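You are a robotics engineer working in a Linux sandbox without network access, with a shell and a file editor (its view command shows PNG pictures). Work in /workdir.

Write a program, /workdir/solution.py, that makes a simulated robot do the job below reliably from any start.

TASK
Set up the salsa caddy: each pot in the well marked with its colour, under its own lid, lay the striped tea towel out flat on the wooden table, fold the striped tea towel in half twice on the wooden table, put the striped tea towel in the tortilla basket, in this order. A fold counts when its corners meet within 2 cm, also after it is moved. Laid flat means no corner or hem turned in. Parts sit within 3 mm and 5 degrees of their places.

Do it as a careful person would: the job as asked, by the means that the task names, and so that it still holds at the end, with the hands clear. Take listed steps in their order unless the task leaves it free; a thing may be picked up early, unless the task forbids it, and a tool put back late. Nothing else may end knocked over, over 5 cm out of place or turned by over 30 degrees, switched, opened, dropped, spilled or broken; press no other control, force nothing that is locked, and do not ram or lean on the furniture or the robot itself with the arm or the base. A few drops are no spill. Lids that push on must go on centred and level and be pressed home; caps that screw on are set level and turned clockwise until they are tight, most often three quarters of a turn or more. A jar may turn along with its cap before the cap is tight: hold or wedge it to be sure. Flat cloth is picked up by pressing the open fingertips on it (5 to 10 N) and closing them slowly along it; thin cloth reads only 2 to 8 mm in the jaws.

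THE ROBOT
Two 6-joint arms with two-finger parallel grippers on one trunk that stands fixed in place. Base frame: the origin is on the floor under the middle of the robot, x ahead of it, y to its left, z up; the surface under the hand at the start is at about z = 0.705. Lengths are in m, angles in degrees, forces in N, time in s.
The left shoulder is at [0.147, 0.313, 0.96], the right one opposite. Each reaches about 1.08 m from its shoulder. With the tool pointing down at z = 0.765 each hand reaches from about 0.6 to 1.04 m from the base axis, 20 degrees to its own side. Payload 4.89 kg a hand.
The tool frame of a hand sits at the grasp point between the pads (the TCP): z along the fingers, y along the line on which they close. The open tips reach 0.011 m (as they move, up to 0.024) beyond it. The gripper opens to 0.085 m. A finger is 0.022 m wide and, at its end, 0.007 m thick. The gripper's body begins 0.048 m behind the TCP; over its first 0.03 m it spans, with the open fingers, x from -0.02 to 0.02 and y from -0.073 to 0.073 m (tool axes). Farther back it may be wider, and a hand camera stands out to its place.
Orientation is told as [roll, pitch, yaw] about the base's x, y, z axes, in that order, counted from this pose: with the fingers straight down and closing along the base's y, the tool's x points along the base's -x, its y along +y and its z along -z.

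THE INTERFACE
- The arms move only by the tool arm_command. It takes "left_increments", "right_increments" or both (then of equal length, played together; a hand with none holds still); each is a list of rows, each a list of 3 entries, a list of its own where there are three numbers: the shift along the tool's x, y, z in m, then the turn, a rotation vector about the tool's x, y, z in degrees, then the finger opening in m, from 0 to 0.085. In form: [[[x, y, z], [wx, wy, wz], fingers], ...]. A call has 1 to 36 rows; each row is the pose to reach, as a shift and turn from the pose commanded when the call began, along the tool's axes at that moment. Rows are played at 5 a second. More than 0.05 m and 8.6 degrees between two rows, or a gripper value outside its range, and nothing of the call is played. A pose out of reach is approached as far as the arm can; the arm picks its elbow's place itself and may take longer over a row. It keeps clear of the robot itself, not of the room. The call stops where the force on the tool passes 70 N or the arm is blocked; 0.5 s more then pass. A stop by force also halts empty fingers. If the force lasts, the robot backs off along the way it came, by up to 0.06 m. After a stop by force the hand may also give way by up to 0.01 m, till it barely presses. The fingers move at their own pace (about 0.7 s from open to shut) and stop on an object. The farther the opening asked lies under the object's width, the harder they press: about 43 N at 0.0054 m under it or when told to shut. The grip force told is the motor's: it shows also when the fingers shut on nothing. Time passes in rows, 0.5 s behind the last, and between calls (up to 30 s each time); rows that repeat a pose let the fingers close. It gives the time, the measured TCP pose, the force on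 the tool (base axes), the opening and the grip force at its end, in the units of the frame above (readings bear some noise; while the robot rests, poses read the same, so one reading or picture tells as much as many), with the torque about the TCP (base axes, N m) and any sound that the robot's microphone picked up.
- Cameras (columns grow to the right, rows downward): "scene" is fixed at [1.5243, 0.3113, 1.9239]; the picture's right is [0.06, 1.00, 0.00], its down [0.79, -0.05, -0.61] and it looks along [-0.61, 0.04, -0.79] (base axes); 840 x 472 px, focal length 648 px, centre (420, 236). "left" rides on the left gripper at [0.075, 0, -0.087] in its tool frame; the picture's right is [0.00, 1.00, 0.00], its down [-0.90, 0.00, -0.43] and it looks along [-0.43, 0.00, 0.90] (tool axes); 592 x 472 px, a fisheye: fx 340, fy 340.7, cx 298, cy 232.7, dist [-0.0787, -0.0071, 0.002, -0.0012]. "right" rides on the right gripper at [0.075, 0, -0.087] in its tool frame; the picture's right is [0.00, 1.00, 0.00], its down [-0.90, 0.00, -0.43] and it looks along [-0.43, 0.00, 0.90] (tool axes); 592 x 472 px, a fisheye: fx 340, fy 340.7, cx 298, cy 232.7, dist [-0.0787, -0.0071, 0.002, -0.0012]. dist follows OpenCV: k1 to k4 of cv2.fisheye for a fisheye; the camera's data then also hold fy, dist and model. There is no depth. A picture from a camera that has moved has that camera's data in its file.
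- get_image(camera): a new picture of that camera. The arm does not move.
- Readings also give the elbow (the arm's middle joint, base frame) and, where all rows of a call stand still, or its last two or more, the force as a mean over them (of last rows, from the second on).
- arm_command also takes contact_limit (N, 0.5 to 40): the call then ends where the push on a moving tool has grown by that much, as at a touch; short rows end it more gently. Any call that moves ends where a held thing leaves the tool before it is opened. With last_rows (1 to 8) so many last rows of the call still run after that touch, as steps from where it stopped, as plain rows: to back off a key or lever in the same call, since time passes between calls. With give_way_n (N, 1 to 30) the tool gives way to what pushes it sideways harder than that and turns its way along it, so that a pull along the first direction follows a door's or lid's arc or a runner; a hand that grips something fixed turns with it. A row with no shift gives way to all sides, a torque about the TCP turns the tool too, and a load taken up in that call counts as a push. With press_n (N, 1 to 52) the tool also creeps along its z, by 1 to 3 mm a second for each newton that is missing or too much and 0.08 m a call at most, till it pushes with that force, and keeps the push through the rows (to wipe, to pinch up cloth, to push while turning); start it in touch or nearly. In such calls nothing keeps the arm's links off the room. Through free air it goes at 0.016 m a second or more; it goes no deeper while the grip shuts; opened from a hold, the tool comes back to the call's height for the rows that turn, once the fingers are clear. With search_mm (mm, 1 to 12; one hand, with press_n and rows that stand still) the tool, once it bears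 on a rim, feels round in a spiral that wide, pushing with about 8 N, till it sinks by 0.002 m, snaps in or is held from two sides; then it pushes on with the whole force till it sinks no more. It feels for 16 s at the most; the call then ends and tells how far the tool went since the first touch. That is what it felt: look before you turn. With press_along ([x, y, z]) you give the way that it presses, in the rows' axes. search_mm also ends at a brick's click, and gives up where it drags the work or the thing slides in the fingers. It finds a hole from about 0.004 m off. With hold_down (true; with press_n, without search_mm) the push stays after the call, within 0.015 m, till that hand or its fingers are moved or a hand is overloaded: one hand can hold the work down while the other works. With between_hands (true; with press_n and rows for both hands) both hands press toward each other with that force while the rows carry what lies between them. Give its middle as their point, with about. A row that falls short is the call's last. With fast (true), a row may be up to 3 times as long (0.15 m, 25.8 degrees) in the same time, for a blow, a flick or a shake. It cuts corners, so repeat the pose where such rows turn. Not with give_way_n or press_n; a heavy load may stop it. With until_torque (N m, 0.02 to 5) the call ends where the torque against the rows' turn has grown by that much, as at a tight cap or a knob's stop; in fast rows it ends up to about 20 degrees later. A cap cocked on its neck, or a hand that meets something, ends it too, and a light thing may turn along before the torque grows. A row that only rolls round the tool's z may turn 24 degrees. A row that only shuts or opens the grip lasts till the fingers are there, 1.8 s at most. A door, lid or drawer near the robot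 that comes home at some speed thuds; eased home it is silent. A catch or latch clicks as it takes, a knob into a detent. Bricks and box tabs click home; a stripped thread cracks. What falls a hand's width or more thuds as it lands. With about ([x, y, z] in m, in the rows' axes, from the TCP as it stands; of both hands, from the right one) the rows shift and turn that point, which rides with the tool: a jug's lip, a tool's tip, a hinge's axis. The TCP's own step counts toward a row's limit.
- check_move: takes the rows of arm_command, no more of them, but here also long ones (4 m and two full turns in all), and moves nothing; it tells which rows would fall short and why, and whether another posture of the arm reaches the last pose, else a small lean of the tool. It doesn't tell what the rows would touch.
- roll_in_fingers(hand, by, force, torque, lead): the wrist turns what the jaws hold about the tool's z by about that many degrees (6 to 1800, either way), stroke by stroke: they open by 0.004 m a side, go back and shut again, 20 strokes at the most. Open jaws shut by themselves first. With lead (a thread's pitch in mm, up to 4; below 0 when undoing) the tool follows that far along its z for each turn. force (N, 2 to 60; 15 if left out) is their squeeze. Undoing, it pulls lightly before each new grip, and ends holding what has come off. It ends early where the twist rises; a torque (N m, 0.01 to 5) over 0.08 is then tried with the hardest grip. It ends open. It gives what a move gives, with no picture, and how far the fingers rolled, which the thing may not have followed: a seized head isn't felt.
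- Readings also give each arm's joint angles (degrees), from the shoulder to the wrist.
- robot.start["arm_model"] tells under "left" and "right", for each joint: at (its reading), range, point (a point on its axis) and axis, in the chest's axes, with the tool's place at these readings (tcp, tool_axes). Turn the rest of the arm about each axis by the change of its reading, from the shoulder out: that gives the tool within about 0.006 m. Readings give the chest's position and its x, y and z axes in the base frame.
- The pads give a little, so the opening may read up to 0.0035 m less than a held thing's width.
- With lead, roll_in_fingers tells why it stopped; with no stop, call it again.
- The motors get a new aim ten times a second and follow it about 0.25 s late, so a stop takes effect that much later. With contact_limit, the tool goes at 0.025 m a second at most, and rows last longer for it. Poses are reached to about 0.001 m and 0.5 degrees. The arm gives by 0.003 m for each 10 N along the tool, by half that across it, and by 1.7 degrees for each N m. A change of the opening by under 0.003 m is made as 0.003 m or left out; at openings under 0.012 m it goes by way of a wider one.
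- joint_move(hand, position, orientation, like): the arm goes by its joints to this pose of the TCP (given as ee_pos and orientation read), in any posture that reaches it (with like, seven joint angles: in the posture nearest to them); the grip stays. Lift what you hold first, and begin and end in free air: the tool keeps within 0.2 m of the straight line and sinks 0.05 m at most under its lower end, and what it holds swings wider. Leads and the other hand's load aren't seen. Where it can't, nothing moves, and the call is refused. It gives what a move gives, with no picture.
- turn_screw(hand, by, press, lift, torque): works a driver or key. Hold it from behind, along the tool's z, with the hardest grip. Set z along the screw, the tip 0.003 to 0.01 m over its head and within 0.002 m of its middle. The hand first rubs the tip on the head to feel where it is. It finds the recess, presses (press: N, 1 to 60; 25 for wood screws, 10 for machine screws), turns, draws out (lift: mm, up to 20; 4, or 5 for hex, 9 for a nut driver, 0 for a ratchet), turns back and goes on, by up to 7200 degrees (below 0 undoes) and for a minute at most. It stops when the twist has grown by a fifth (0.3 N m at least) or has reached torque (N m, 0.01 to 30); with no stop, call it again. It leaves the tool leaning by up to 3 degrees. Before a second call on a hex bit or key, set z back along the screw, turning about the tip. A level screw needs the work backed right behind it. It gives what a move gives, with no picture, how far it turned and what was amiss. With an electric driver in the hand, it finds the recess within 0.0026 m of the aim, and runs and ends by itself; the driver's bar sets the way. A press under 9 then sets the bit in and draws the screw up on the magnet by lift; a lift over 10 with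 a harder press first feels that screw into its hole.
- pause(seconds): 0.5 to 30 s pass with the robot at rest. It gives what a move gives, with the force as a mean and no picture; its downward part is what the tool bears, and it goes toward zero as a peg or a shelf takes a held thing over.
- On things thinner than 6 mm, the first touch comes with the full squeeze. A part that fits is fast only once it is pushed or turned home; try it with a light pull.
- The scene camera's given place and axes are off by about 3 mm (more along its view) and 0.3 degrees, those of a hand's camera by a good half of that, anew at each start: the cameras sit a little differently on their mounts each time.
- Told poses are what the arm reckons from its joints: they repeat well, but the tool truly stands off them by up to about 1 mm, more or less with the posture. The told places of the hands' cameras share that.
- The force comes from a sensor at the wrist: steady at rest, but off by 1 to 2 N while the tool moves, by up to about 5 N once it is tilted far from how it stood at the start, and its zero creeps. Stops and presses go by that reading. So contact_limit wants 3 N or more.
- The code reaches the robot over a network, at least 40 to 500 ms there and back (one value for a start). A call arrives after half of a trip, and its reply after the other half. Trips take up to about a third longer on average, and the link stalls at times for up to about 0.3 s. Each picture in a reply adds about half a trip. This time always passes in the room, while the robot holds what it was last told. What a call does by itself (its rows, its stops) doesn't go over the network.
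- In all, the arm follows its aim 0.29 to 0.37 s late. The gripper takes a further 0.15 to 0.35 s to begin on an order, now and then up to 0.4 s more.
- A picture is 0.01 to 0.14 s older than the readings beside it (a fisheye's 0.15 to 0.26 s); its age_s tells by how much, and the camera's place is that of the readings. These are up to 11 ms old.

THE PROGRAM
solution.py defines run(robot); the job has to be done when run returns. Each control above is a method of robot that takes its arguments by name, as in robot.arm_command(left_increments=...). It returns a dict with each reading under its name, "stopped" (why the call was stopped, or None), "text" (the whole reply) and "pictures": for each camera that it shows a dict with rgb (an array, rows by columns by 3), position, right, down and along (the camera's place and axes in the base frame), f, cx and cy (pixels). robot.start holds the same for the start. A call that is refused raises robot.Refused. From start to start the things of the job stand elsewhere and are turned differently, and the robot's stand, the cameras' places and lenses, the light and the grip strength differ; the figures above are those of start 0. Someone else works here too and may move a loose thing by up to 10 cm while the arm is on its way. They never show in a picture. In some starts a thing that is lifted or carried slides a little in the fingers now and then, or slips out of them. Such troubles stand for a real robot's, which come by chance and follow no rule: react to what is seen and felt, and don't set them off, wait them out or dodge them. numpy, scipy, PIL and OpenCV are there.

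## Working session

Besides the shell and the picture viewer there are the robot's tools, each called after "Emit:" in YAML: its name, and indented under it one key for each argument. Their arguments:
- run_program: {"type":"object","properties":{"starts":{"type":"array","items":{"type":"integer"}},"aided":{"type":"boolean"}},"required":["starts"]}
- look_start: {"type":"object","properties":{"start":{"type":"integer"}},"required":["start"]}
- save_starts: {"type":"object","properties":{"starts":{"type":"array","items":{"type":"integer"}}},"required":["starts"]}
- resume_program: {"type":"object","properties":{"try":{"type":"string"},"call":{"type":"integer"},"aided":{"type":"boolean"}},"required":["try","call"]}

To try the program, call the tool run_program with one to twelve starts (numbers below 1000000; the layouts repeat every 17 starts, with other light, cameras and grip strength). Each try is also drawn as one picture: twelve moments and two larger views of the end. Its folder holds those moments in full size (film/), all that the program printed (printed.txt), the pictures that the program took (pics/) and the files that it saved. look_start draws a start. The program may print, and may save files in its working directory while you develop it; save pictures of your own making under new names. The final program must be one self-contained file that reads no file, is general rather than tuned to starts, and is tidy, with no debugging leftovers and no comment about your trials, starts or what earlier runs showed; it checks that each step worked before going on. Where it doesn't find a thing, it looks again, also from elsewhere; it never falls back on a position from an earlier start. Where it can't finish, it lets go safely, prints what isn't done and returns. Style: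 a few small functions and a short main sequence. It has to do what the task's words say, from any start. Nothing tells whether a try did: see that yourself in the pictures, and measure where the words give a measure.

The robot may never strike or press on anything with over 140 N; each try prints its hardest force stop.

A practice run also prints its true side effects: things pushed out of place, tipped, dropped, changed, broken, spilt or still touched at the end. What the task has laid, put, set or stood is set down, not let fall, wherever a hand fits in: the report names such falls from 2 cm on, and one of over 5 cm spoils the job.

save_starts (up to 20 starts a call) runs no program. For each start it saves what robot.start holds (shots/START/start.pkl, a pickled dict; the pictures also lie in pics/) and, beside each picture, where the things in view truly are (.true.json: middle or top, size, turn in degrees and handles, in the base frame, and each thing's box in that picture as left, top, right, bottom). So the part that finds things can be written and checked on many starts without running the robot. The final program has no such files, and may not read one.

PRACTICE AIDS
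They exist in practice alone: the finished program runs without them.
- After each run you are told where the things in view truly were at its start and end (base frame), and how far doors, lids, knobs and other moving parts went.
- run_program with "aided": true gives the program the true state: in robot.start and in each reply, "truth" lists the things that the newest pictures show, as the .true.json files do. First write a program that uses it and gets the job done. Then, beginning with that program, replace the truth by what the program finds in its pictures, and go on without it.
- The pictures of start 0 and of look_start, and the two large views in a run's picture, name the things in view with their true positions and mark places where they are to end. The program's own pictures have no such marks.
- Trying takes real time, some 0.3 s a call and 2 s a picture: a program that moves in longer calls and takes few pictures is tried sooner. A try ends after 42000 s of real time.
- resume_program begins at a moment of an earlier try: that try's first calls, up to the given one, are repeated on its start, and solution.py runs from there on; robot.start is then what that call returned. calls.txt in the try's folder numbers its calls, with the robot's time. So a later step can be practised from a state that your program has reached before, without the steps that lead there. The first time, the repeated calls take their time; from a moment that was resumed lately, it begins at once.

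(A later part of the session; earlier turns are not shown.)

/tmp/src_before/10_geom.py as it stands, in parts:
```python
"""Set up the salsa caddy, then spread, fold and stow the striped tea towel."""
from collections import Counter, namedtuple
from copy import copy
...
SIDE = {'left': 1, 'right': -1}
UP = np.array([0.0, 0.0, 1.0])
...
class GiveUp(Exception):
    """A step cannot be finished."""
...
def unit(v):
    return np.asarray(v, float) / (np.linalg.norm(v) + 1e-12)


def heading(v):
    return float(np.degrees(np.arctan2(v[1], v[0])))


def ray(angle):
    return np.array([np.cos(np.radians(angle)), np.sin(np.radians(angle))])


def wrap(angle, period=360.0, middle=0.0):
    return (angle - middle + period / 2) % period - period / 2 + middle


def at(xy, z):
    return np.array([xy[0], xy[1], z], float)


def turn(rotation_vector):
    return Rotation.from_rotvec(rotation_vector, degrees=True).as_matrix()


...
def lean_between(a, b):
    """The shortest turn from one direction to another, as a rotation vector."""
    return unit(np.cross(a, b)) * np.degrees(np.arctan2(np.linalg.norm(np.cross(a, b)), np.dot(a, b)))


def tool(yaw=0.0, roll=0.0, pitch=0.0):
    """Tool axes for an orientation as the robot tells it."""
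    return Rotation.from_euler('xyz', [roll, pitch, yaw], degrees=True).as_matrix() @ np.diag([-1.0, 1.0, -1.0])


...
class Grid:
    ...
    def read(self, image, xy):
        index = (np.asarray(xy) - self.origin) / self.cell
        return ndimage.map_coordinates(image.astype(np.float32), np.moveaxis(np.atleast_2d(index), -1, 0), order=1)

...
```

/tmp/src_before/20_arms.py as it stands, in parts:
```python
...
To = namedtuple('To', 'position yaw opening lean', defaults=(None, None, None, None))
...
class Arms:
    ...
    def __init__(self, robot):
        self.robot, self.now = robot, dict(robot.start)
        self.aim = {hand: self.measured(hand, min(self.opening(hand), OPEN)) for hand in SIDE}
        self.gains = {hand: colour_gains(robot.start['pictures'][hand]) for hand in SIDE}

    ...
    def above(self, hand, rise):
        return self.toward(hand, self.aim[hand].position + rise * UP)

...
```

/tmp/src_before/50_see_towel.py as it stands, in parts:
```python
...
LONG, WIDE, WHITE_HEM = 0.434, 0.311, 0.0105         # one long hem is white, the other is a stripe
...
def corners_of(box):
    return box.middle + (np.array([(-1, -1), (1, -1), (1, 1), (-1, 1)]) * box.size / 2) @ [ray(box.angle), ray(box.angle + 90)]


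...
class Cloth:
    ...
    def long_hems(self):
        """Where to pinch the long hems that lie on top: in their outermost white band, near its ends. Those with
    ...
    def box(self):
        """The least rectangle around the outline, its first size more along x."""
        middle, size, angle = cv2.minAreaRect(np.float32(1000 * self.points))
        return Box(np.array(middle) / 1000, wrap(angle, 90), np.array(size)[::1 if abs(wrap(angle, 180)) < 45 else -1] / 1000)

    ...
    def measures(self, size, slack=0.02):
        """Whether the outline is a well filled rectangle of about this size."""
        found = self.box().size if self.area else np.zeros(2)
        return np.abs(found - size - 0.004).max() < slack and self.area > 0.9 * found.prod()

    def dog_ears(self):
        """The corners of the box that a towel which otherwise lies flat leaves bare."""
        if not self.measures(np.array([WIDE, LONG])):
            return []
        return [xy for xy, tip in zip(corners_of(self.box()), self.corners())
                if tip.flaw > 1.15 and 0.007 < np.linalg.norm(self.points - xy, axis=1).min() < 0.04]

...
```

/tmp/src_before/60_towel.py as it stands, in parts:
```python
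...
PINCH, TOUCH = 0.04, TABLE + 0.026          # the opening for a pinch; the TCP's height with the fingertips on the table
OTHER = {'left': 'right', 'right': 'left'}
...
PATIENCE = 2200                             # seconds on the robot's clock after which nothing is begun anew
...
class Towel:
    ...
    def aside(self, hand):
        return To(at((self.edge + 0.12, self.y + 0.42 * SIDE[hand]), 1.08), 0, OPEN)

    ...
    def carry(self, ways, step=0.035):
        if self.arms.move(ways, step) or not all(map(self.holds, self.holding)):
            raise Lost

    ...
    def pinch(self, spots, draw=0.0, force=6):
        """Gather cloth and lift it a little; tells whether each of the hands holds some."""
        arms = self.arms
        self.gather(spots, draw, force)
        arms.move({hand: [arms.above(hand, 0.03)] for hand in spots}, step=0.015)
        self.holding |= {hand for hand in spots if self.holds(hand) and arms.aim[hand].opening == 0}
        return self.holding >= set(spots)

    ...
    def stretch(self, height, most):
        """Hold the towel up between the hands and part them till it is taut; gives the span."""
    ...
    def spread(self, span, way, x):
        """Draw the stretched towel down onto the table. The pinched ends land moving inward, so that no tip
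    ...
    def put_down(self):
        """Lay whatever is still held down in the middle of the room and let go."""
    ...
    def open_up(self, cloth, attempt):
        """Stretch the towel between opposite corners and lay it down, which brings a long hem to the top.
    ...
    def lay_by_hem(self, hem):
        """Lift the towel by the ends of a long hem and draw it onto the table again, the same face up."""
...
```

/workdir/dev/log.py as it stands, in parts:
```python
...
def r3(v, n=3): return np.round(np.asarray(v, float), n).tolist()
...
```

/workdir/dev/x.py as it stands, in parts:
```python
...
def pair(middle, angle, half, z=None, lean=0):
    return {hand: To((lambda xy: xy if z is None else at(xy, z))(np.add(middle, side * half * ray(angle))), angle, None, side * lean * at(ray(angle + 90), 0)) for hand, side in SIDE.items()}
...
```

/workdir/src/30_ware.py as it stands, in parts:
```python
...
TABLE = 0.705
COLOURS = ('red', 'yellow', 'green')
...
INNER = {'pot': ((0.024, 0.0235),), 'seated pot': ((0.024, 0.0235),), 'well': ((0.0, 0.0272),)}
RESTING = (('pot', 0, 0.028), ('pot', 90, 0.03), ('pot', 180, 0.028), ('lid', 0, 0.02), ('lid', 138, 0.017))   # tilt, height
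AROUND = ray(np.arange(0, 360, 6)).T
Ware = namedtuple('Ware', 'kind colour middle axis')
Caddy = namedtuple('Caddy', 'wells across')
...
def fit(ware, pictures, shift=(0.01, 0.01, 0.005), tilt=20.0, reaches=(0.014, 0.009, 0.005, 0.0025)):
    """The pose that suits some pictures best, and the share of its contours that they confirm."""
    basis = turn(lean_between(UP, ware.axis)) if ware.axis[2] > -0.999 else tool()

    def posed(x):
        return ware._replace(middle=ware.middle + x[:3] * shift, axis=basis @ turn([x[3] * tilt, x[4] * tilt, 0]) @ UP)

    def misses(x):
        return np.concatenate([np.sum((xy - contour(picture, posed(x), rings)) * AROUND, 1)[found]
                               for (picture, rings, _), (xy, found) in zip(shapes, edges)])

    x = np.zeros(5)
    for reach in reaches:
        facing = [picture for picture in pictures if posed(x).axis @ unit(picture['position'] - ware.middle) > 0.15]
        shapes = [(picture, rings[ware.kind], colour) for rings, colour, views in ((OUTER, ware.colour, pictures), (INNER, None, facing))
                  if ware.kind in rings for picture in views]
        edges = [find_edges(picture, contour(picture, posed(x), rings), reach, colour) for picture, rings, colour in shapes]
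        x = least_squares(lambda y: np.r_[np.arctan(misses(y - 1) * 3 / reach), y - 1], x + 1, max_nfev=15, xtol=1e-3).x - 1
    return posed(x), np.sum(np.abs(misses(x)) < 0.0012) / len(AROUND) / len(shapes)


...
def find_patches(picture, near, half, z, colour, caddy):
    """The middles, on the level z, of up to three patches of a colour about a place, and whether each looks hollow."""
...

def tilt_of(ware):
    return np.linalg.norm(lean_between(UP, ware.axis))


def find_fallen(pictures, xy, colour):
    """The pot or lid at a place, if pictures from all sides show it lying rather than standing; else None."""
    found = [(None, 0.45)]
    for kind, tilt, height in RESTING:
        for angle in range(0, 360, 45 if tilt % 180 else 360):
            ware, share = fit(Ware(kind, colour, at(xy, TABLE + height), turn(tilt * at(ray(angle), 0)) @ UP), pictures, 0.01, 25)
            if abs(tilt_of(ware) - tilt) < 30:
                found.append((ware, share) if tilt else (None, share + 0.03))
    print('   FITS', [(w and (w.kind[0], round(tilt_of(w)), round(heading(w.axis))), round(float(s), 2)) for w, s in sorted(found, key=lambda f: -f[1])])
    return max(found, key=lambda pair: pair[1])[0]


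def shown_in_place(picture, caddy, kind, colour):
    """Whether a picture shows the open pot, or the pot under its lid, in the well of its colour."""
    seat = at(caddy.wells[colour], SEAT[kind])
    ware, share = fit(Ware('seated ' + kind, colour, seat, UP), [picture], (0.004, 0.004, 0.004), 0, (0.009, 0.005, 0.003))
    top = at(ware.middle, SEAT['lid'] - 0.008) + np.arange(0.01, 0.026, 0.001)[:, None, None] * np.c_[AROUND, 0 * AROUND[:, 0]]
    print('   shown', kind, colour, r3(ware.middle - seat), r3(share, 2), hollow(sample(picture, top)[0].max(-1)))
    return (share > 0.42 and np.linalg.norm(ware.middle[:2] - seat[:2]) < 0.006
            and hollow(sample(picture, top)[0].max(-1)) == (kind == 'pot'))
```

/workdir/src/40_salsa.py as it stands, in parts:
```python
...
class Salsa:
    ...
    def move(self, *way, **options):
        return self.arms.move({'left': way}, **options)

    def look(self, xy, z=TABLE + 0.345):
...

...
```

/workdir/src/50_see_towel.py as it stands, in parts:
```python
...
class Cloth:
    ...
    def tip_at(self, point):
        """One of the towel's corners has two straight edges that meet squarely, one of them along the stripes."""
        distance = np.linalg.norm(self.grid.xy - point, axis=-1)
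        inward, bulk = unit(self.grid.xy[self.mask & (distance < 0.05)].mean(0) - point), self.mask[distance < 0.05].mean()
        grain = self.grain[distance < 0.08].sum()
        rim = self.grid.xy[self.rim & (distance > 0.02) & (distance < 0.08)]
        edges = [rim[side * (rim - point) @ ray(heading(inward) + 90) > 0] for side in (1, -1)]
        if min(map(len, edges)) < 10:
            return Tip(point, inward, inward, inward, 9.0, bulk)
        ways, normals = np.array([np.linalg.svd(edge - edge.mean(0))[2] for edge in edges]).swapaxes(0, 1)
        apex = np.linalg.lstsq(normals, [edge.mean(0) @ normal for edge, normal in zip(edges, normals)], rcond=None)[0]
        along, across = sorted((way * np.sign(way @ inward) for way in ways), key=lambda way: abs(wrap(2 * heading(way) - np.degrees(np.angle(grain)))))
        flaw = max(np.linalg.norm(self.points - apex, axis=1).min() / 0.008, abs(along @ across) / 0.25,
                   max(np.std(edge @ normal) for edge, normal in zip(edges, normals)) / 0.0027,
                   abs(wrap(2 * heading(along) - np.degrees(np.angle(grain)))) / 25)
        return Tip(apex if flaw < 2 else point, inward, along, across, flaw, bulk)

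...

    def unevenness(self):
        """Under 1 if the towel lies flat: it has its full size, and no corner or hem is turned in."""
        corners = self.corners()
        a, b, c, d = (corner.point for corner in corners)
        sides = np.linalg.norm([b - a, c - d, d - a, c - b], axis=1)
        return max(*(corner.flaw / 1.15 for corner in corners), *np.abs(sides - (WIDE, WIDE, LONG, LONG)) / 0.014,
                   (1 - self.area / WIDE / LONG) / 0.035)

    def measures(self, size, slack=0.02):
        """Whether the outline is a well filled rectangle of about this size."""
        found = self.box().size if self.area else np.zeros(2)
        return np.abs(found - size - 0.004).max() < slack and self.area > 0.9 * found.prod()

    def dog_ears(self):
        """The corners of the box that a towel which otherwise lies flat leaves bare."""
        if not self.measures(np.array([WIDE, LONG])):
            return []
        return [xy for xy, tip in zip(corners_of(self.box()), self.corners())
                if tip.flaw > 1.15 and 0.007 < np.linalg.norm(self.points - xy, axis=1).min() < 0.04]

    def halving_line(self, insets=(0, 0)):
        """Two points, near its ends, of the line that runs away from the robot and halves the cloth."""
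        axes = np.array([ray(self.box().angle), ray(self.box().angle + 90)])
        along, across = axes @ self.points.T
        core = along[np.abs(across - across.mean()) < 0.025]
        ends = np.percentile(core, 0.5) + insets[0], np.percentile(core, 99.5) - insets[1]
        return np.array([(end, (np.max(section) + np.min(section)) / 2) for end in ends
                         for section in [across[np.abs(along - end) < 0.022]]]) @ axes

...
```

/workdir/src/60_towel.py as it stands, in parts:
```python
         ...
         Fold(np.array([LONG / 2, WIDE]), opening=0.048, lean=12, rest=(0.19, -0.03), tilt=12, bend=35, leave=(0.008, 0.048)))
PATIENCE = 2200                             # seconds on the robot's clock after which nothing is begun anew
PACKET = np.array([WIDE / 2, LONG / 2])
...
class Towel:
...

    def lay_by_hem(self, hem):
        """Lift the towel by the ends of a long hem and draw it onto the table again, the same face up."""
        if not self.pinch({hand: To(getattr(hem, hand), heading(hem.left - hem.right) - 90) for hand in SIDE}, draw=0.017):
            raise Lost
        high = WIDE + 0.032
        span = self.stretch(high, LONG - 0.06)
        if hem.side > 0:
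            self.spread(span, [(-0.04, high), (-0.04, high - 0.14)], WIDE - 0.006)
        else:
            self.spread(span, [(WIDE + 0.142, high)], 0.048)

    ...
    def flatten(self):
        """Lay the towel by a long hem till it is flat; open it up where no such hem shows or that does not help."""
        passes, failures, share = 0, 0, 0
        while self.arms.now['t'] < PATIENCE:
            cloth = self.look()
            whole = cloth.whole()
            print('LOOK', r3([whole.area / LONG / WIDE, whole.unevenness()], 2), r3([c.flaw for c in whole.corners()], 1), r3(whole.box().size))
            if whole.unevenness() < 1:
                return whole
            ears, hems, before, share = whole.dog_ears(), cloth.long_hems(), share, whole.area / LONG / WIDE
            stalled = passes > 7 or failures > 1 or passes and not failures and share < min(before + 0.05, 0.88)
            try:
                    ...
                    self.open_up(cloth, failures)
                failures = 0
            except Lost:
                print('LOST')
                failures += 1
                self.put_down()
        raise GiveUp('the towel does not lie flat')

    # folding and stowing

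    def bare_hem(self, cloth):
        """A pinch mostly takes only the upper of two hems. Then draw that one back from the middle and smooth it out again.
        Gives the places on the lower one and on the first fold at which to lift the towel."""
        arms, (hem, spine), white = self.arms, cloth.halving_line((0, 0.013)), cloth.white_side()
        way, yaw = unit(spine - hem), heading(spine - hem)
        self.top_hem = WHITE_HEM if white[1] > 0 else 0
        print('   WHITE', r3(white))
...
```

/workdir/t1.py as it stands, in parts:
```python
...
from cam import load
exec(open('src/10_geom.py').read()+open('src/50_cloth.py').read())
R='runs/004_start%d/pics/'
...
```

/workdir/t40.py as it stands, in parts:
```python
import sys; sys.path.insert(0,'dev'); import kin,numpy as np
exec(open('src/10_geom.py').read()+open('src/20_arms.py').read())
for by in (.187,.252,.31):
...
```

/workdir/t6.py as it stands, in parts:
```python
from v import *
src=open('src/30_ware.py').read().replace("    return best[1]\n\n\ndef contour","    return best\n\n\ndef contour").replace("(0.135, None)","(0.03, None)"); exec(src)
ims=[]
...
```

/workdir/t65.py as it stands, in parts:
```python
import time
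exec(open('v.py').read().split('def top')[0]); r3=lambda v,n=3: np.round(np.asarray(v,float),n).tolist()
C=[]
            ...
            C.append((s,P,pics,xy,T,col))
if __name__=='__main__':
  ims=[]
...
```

View /workdir/viz/a.png

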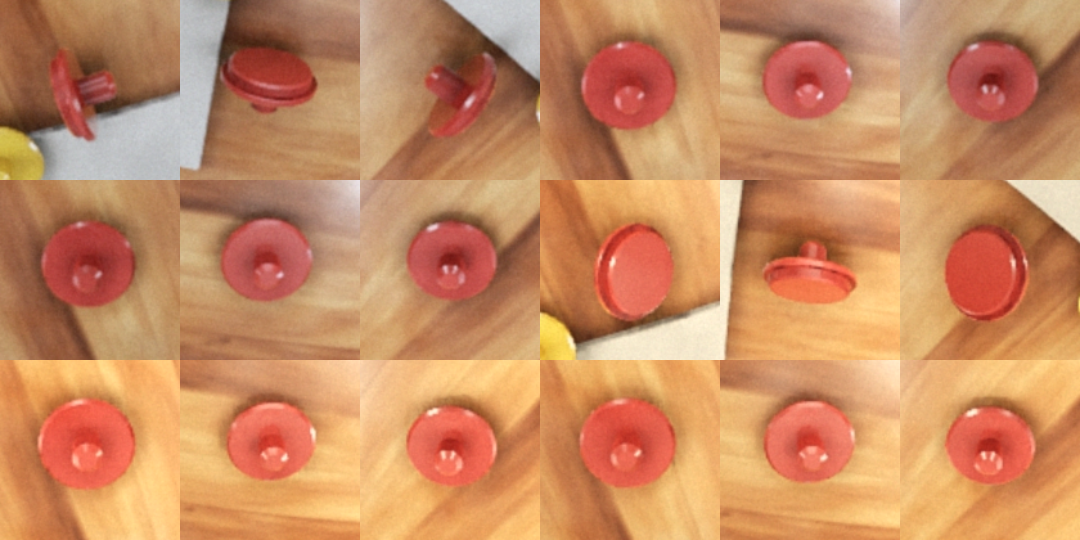

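```bash
cd /workdir; python3 - <<'E'
p='src/30_ware.py'; s=open(p).read()
s=s.replace("""RESTING = (('pot', 0, 0.028), ('pot', 90, 0.03), ('pot', 180, 0.028), ('lid', 0, 0.02), ('lid', 138, 0.017))   # tilt, height
""","""RESTING = (('pot', 0, 0.028), ('pot', 90, 0.03),                    # the tilt and the middle's height at rest
           ('lid', 0, 0.02), ('lid', 95, 0.027), ('lid', 138, 0.017))
""")
s=s.replace(" if ware.axis[2] > -0.999 else tool()","")
old=s[s.index('def tilt_of'):s.index('def shown_in_place')]
new='''def find_fallen(pictures, near, colour, caddy):
    """The pot or lid about a place, if pictures from all sides show it lying rather than standing; else None."""
    middles = [middle[:2] for picture in pictures for middle, _ in find_patches(picture, near, 0.06, TABLE + 0.024, colour, caddy)[:1]]
    xy, found = np.median(middles or [near], 0), [(None, 0.45)]
    for kind, tilt, height in RESTING:
        for angle in range(0, 360, 45 if tilt else 360):
            ware, share = fit(Ware(kind, colour, at(xy, TABLE + height), turn(tilt * at(ray(angle), 0)) @ UP), pictures, 0.01, 25)
            if abs(np.linalg.norm(lean_between(UP, ware.axis)) - tilt) < 30:
                found.append((ware, share) if tilt else (None, share + 0.05))
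    print('   FITS', [(w and (w.kind[0], round(np.degrees(np.arccos(w.axis[2]))), round(heading(w.axis))), round(float(s), 2)) for w, s in sorted(found, key=lambda f: -f[1])][:9])
    return max(found, key=lambda pair: pair[1])[0]


'''
s=s.replace(old,new); open(p,'w').write(s)
p='src/40_salsa.py'; s=open(p).read()
s=s.replace("find_fallen(pictures, xy, colour)","find_fallen(pictures, xy, colour, self.caddy)"); open(p,'w').write(s)

p='src/10_geom.py'; s=open(p).read()
s=s.replace("from collections import","import time\nfrom collections import",1); open(p,'w').write(s)
p='src/20_arms.py'; s=open(p).read()
s=s.replace("self.robot, self.now = robot, dict(robot.start)","self.robot, self.now, self.began = robot, dict(robot.start), time.time()"); open(p,'w').write(s)

p='src/50_see_towel.py'; s=open(p).read()
old=s[s.index('    def unevenness'):s.index('    def measures')]
new='''    def distance(self, xy):
        return np.linalg.norm(self.points - xy, axis=1).min()

    def unevenness(self):
        """Under 1 if the towel lies flat: it has its full size, and no corner or hem is turned in."""
        corners = self.corners()
        a, b, c, d = (corner.point for corner in corners)
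        short, long = np.linalg.norm([b - a, c - d], axis=1), np.sort(np.linalg.norm([d - a, c - b], axis=1))
        return max(*(max(corner.flaw / 1.25, self.distance(corner.point) / 0.007) for corner in corners),
                   *np.abs(short - WIDE) / 0.015, *np.abs(long - LONG) / (0.02, 0.013), (1 - self.area / WIDE / LONG) / 0.035)

'''
s=s.replace(old,new)
s=s.replace("flaw = max(np.linalg.norm(self.points - apex, axis=1).min() / 0.008,","flaw = max(self.distance(apex) / 0.008,")
old=s[s.index('    def dog_ears'):s.index('    def halving_line')]
new='''    def dog_ears(self):
        """The corners of the box that a towel which otherwise lies flat leaves bare."""
        if not self.measures(np.array([WIDE, LONG]), 0.025):
            return []
        return [xy for xy, tip in zip(corners_of(self.box()), self.corners())
                if (tip.flaw > 1.25 or self.distance(tip.point) > 0.007) and 0.007 < self.distance(xy) < 0.07]

'''
s=s.replace(old,new); open(p,'w').write(s)

p='src/60_towel.py'; s=open(p).read()
s=s.replace("""PATIENCE = 2200                             # seconds on the robot's clock after which nothing is begun anew""",
"""PATIENCE = 32000                            # seconds after which nothing is begun anew""")
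s=s.replace("while self.arms.now['t'] < PATIENCE:","while time.time() - self.arms.began < PATIENCE:")
old=s[s.index('    def lay_by_hem'):s.index('    # folding and stowing')]
new='''    def lay_by_hem(self, hem, turn_over):
        """Lift the towel by the ends of a long hem and draw it onto the table again."""
        if not self.pinch({hand: To(getattr(hem, hand), heading(hem.left - hem.right) - 90) for hand in SIDE}, draw=0.017):
            raise Lost
        high = WIDE + 0.032
        span = self.stretch(high, LONG - 0.06)
        if (hem.side > 0) != turn_over:
            self.spread(span, [(-0.04, high), (-0.04, high - 0.14)], WIDE - 0.006)
        else:
            self.spread(span, [(WIDE + 0.142, high)], 0.048)

    def stroke_out(self, cloth, corner):
        """Push a turned-in corner outward with the closed fingertips."""
        outward = unit(np.sign(corner - cloth.box().middle)) @ [ray(cloth.box().angle), ray(cloth.box().angle + 90)]
        hand = 'left' if outward[1] > 0 else 'right'
        start, yaw = corner - (0.035 + 2 * cloth.distance(corner)) * outward, wrap(heading(outward) - 90, 180)
        self.carry({hand: [To(at(start, TOUCH + rise), yaw, 0) for rise in (0.13, 0.005)], OTHER[hand]: [self.aside(OTHER[hand])]})
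        self.arms.move({hand: [To(at(corner, TOUCH + 0.003))]}, step=0.005, contact_limit=5)
        self.arms.move({hand: [self.arms.above(hand, 0.09)]})

    def flatten(self):
        """Lay the towel by a long hem till it is flat; open it up where no such hem shows or that does not help.
        What stays turned in may lie underneath, so then the towel is turned over, and its corners are stroked out."""
        passes, failures, share, stroked = 0, 0, 0, False
        while time.time() - self.arms.began < PATIENCE:
            cloth = self.look()
            whole = cloth.whole()
            print('LOOK', r3([whole.area / LONG / WIDE, whole.unevenness()], 2), r3([c.flaw for c in whole.corners()], 1), r3(whole.box().size))
            if whole.unevenness() < 1:
                return whole
            ears, hems, before, share = whole.dog_ears(), cloth.long_hems(), share, whole.area / LONG / WIDE
            stalled = passes > 7 or failures > 1 or passes and not failures and share < min(before + 0.05, 0.88)
            try:
                if ears and passes > 1 and not stroked:
                    print('DO stroke', len(ears))
                    stroked = True
                    for corner in ears:
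                        self.stroke_out(whole, corner)
                elif hems and not stalled:
                    turn_over = share > 0.88 and bool(stroked and ears or passes in (3, 6))
                    print('DO', 'flip' if turn_over else 'hem', hems[failures % len(hems)].side)
                    self.lay_by_hem(hems[failures % len(hems)], turn_over)
                    passes, stroked = passes + 1, False
                else:
                    print('DO open')
                    passes = 0
                    self.open_up(cloth, failures)
                failures = 0
            except Lost:
                print('LOST')
                failures += 1
                self.put_down()
        raise GiveUp('the towel does not lie flat')

'''
s=s.replace(old,new); open(p,'w').write(s)
E
cat > t66.py <<'E'
exec(open('t65.py').read().split("if __name__")[0])
print=lambda *a: print_(str(a[1][:4]).replace(' ',''),end=' ')
cad=Caddy({c:np.array([.3,0.]) for c in COLOURS},ray(0))
for s,P,pics,xy,T,col in C:
    print_(s,T['name'][6],T['tilt'],end=' '); w=find_fallen(pics,xy,col,cad); print_(w and r3(w.middle-T['centre']))
E
python3 t66.py; echo; for s in 138 139 140 142 143 144 145 146 147 148 149; do grep -E '^GAP |GAPS|^FOLDED' runs/089_start$s/log.txt | awk -v s=$s '/^FOLDED/{f=$2} /GAPS/{gsub(/[\[\],]/,""); m=0; for(i=2;i<=NF;i++) if($i+0>m) m=$i+0} /^GAP /{printf "%s:%s(%d,%d) ", s,(f==2?"t":"b"),m,$2*1000}'; done
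```

```text
151 l 90 [(('l',91,2),0.59),(('l',95,0),0.58),(('l',91,2),0.52),(None,0.45)] [-0.001, -0.001, -0.004]
151 l 0 [(None,0.73),(('l',87,-121),0.5),(None,0.45),(('l',124,11),0.44)] None
151 l 0 [(None,0.57),(('l',88,5),0.46),(None,0.45),(('l',116,123),0.34)] None
152 l 0 [(None,0.89),(('l',94,-113),0.48),(None,0.45),(('l',99,-93),0.4)] None
156 l 0 [(None,1.0),(('l',119,132),0.49),(('l',124,-109),0.47),(('l',124,11),0.47)] None
156 p 0 [(None,0.94),(None,0.51),(None,0.45),(('p',93,53),0.45)] None
157 l 138 [(('l',140,-177),0.71),(('l',140,-177),0.71),(('l',140,-178),0.7),(('l',140,-177),0.7)] [-0.001, 0.0, -0.001]
157 l 0 [(None,0.77),(('l',88,-118),0.53),(('l',76,-94),0.49),(None,0.45)] None
157 l 0 [(None,0.79),(None,0.45),(('l',68,-74),0.43),(('l',82,131),0.28)] None
159 l 138 [(('l',140,117),0.82),(('l',140,116),0.82),(('l',141,117),0.82),(('l',141,117),0.81)] [-0.0, 0.0, 0.002]
159 l 137 [(('l',139,158),0.86),(('l',139,158),0.86),(('l',139,158),0.84),(('l',139,158),0.84)] [-0.0, 0.001, 0.001]
159 l 0 [(None,0.94),(('l',123,121),0.54),(None,0.45),(('l',96,-88),0.43)] None
160 l 0 [(None,0.9),(('l',122,15),0.47),(None,0.45),(('l',79,-125),0.4)] None
161 l 138 [(('l',139,-44),0.89),(('l',138,-44),0.88),(('l',138,-44),0.88),(('l',138,-44),0.88)] [0.001, 0.001, -0.001]
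161 l 117 [(('l',118,91),0.79),(('l',118,90),0.79),(('l',118,91),0.79),(('l',118,90),0.79)] [0.001, 0.002, -0.001]
161 l 0 [(None,1.05),(('l',122,13),0.51),(('l',124,122),0.47),(None,0.45)] None

138:t(15,15) 138:b(15,15) 139:t(33,34) 139:t(19,16) 139:b(16,13) 140:t(10,6) 140:b(17,16) 142:t(11,22) 144:t(28,29) 144:t(22,20) 145:t(14,16) 145:b(16,18) 145:t(11,5) 145:b(10,7) 146:t(8,4) 147:t(32,35) 148:t(35,38) 149:t(15,14) 149:b(15,6) 149:t(21,20) 
```

```bash
cd /workdir; ls; wc -l src/*.py; cat build.py; ls dev | head -80
```

```text
build.py
chk.py
crop.py
dev
m.py
mock.py
montage.py
pics
runs
seq.py
shots
solution.py
src
start0
t1.py
t10.py
t11.py
t12.py
t13.py
t14.py
t15.py
t16.py
t17.py
t18.py
t19.py
t2.py
t20.py
t21.py
t22.py
t23.py
t24.py
t25.py
t26.py
t27.py
t28.py
t29.py
t3.py
t30.py
t31.py
t32.py
t33.py
t34.py
t35.py
t36.py
t37.py
t38.py
t39.py
t4.py
t40.py
t41.py
t42.py
t43.py
t44.py
t45.py
t46.py
t47.py
t48.py
t49.py
t5.py
t50.py
t51.py
t52.py
t53.py
t54.py
t55.py
t56.py
t57.py
t58.py
t59.py
t6.py
t60.py
t61.py
t62.py
t63.py
t64.py
t65.py
t66.py
t7.py
t8.py
t9.py
tr.py
v.py
viz
x.sh
z.py
zr.py
zs.py
zz.py
  166 src/10_geom.py
  109 src/20_arms.py
  160 src/30_ware.py
  186 src/40_salsa.py
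  269 src/50_see_towel.py
  431 src/60_towel.py
   16 src/70_main.py
 1337 total
import sys,glob
files=[f for f in sorted(glob.glob('src/*.py'))]+sys.argv[1:]
open('solution.py','w').write(''.join(open(f).read() for f in files))
compile(open('solution.py').read(),'solution.py','exec')
base.py
cam.py
case.py
cfg.py
data7.py
e1.py
e10.py
e11.py
e13.py
e14.py
e2.py
e20.py
e21.py
e22.py
e23.py
e24.py
e25.py
e26.py
e27.py
e28.py
e29.py
e3.py
e30.py
e31.py
e32.py
e33.py
e34.py
e35.py
e36.py
e37.py
e38.py
e39.py
e4.py
e40.py
e41.py
e42.py
e43.py
e44.py
e45.py
e46.py
e47.py
e48.py
e49.py
e50.py
e51.py
e52.py
e53.py
e54.py
e55.py
e56.py
e57.py
e58.py
e59.py
e6.py
e60.py
e61.py
e62.py
e63.py
e64.py
e65.py
e66.py
e67.py
e7.py
e70.py
e9.py
flat.py
full.py
gaps.py
kin.py
log.py
logs.py
obl.py
old50b.py
old50c.py
old60.py
old60b.py
old60c.py
old60d.py
old60e.py
old_cloth.py
```

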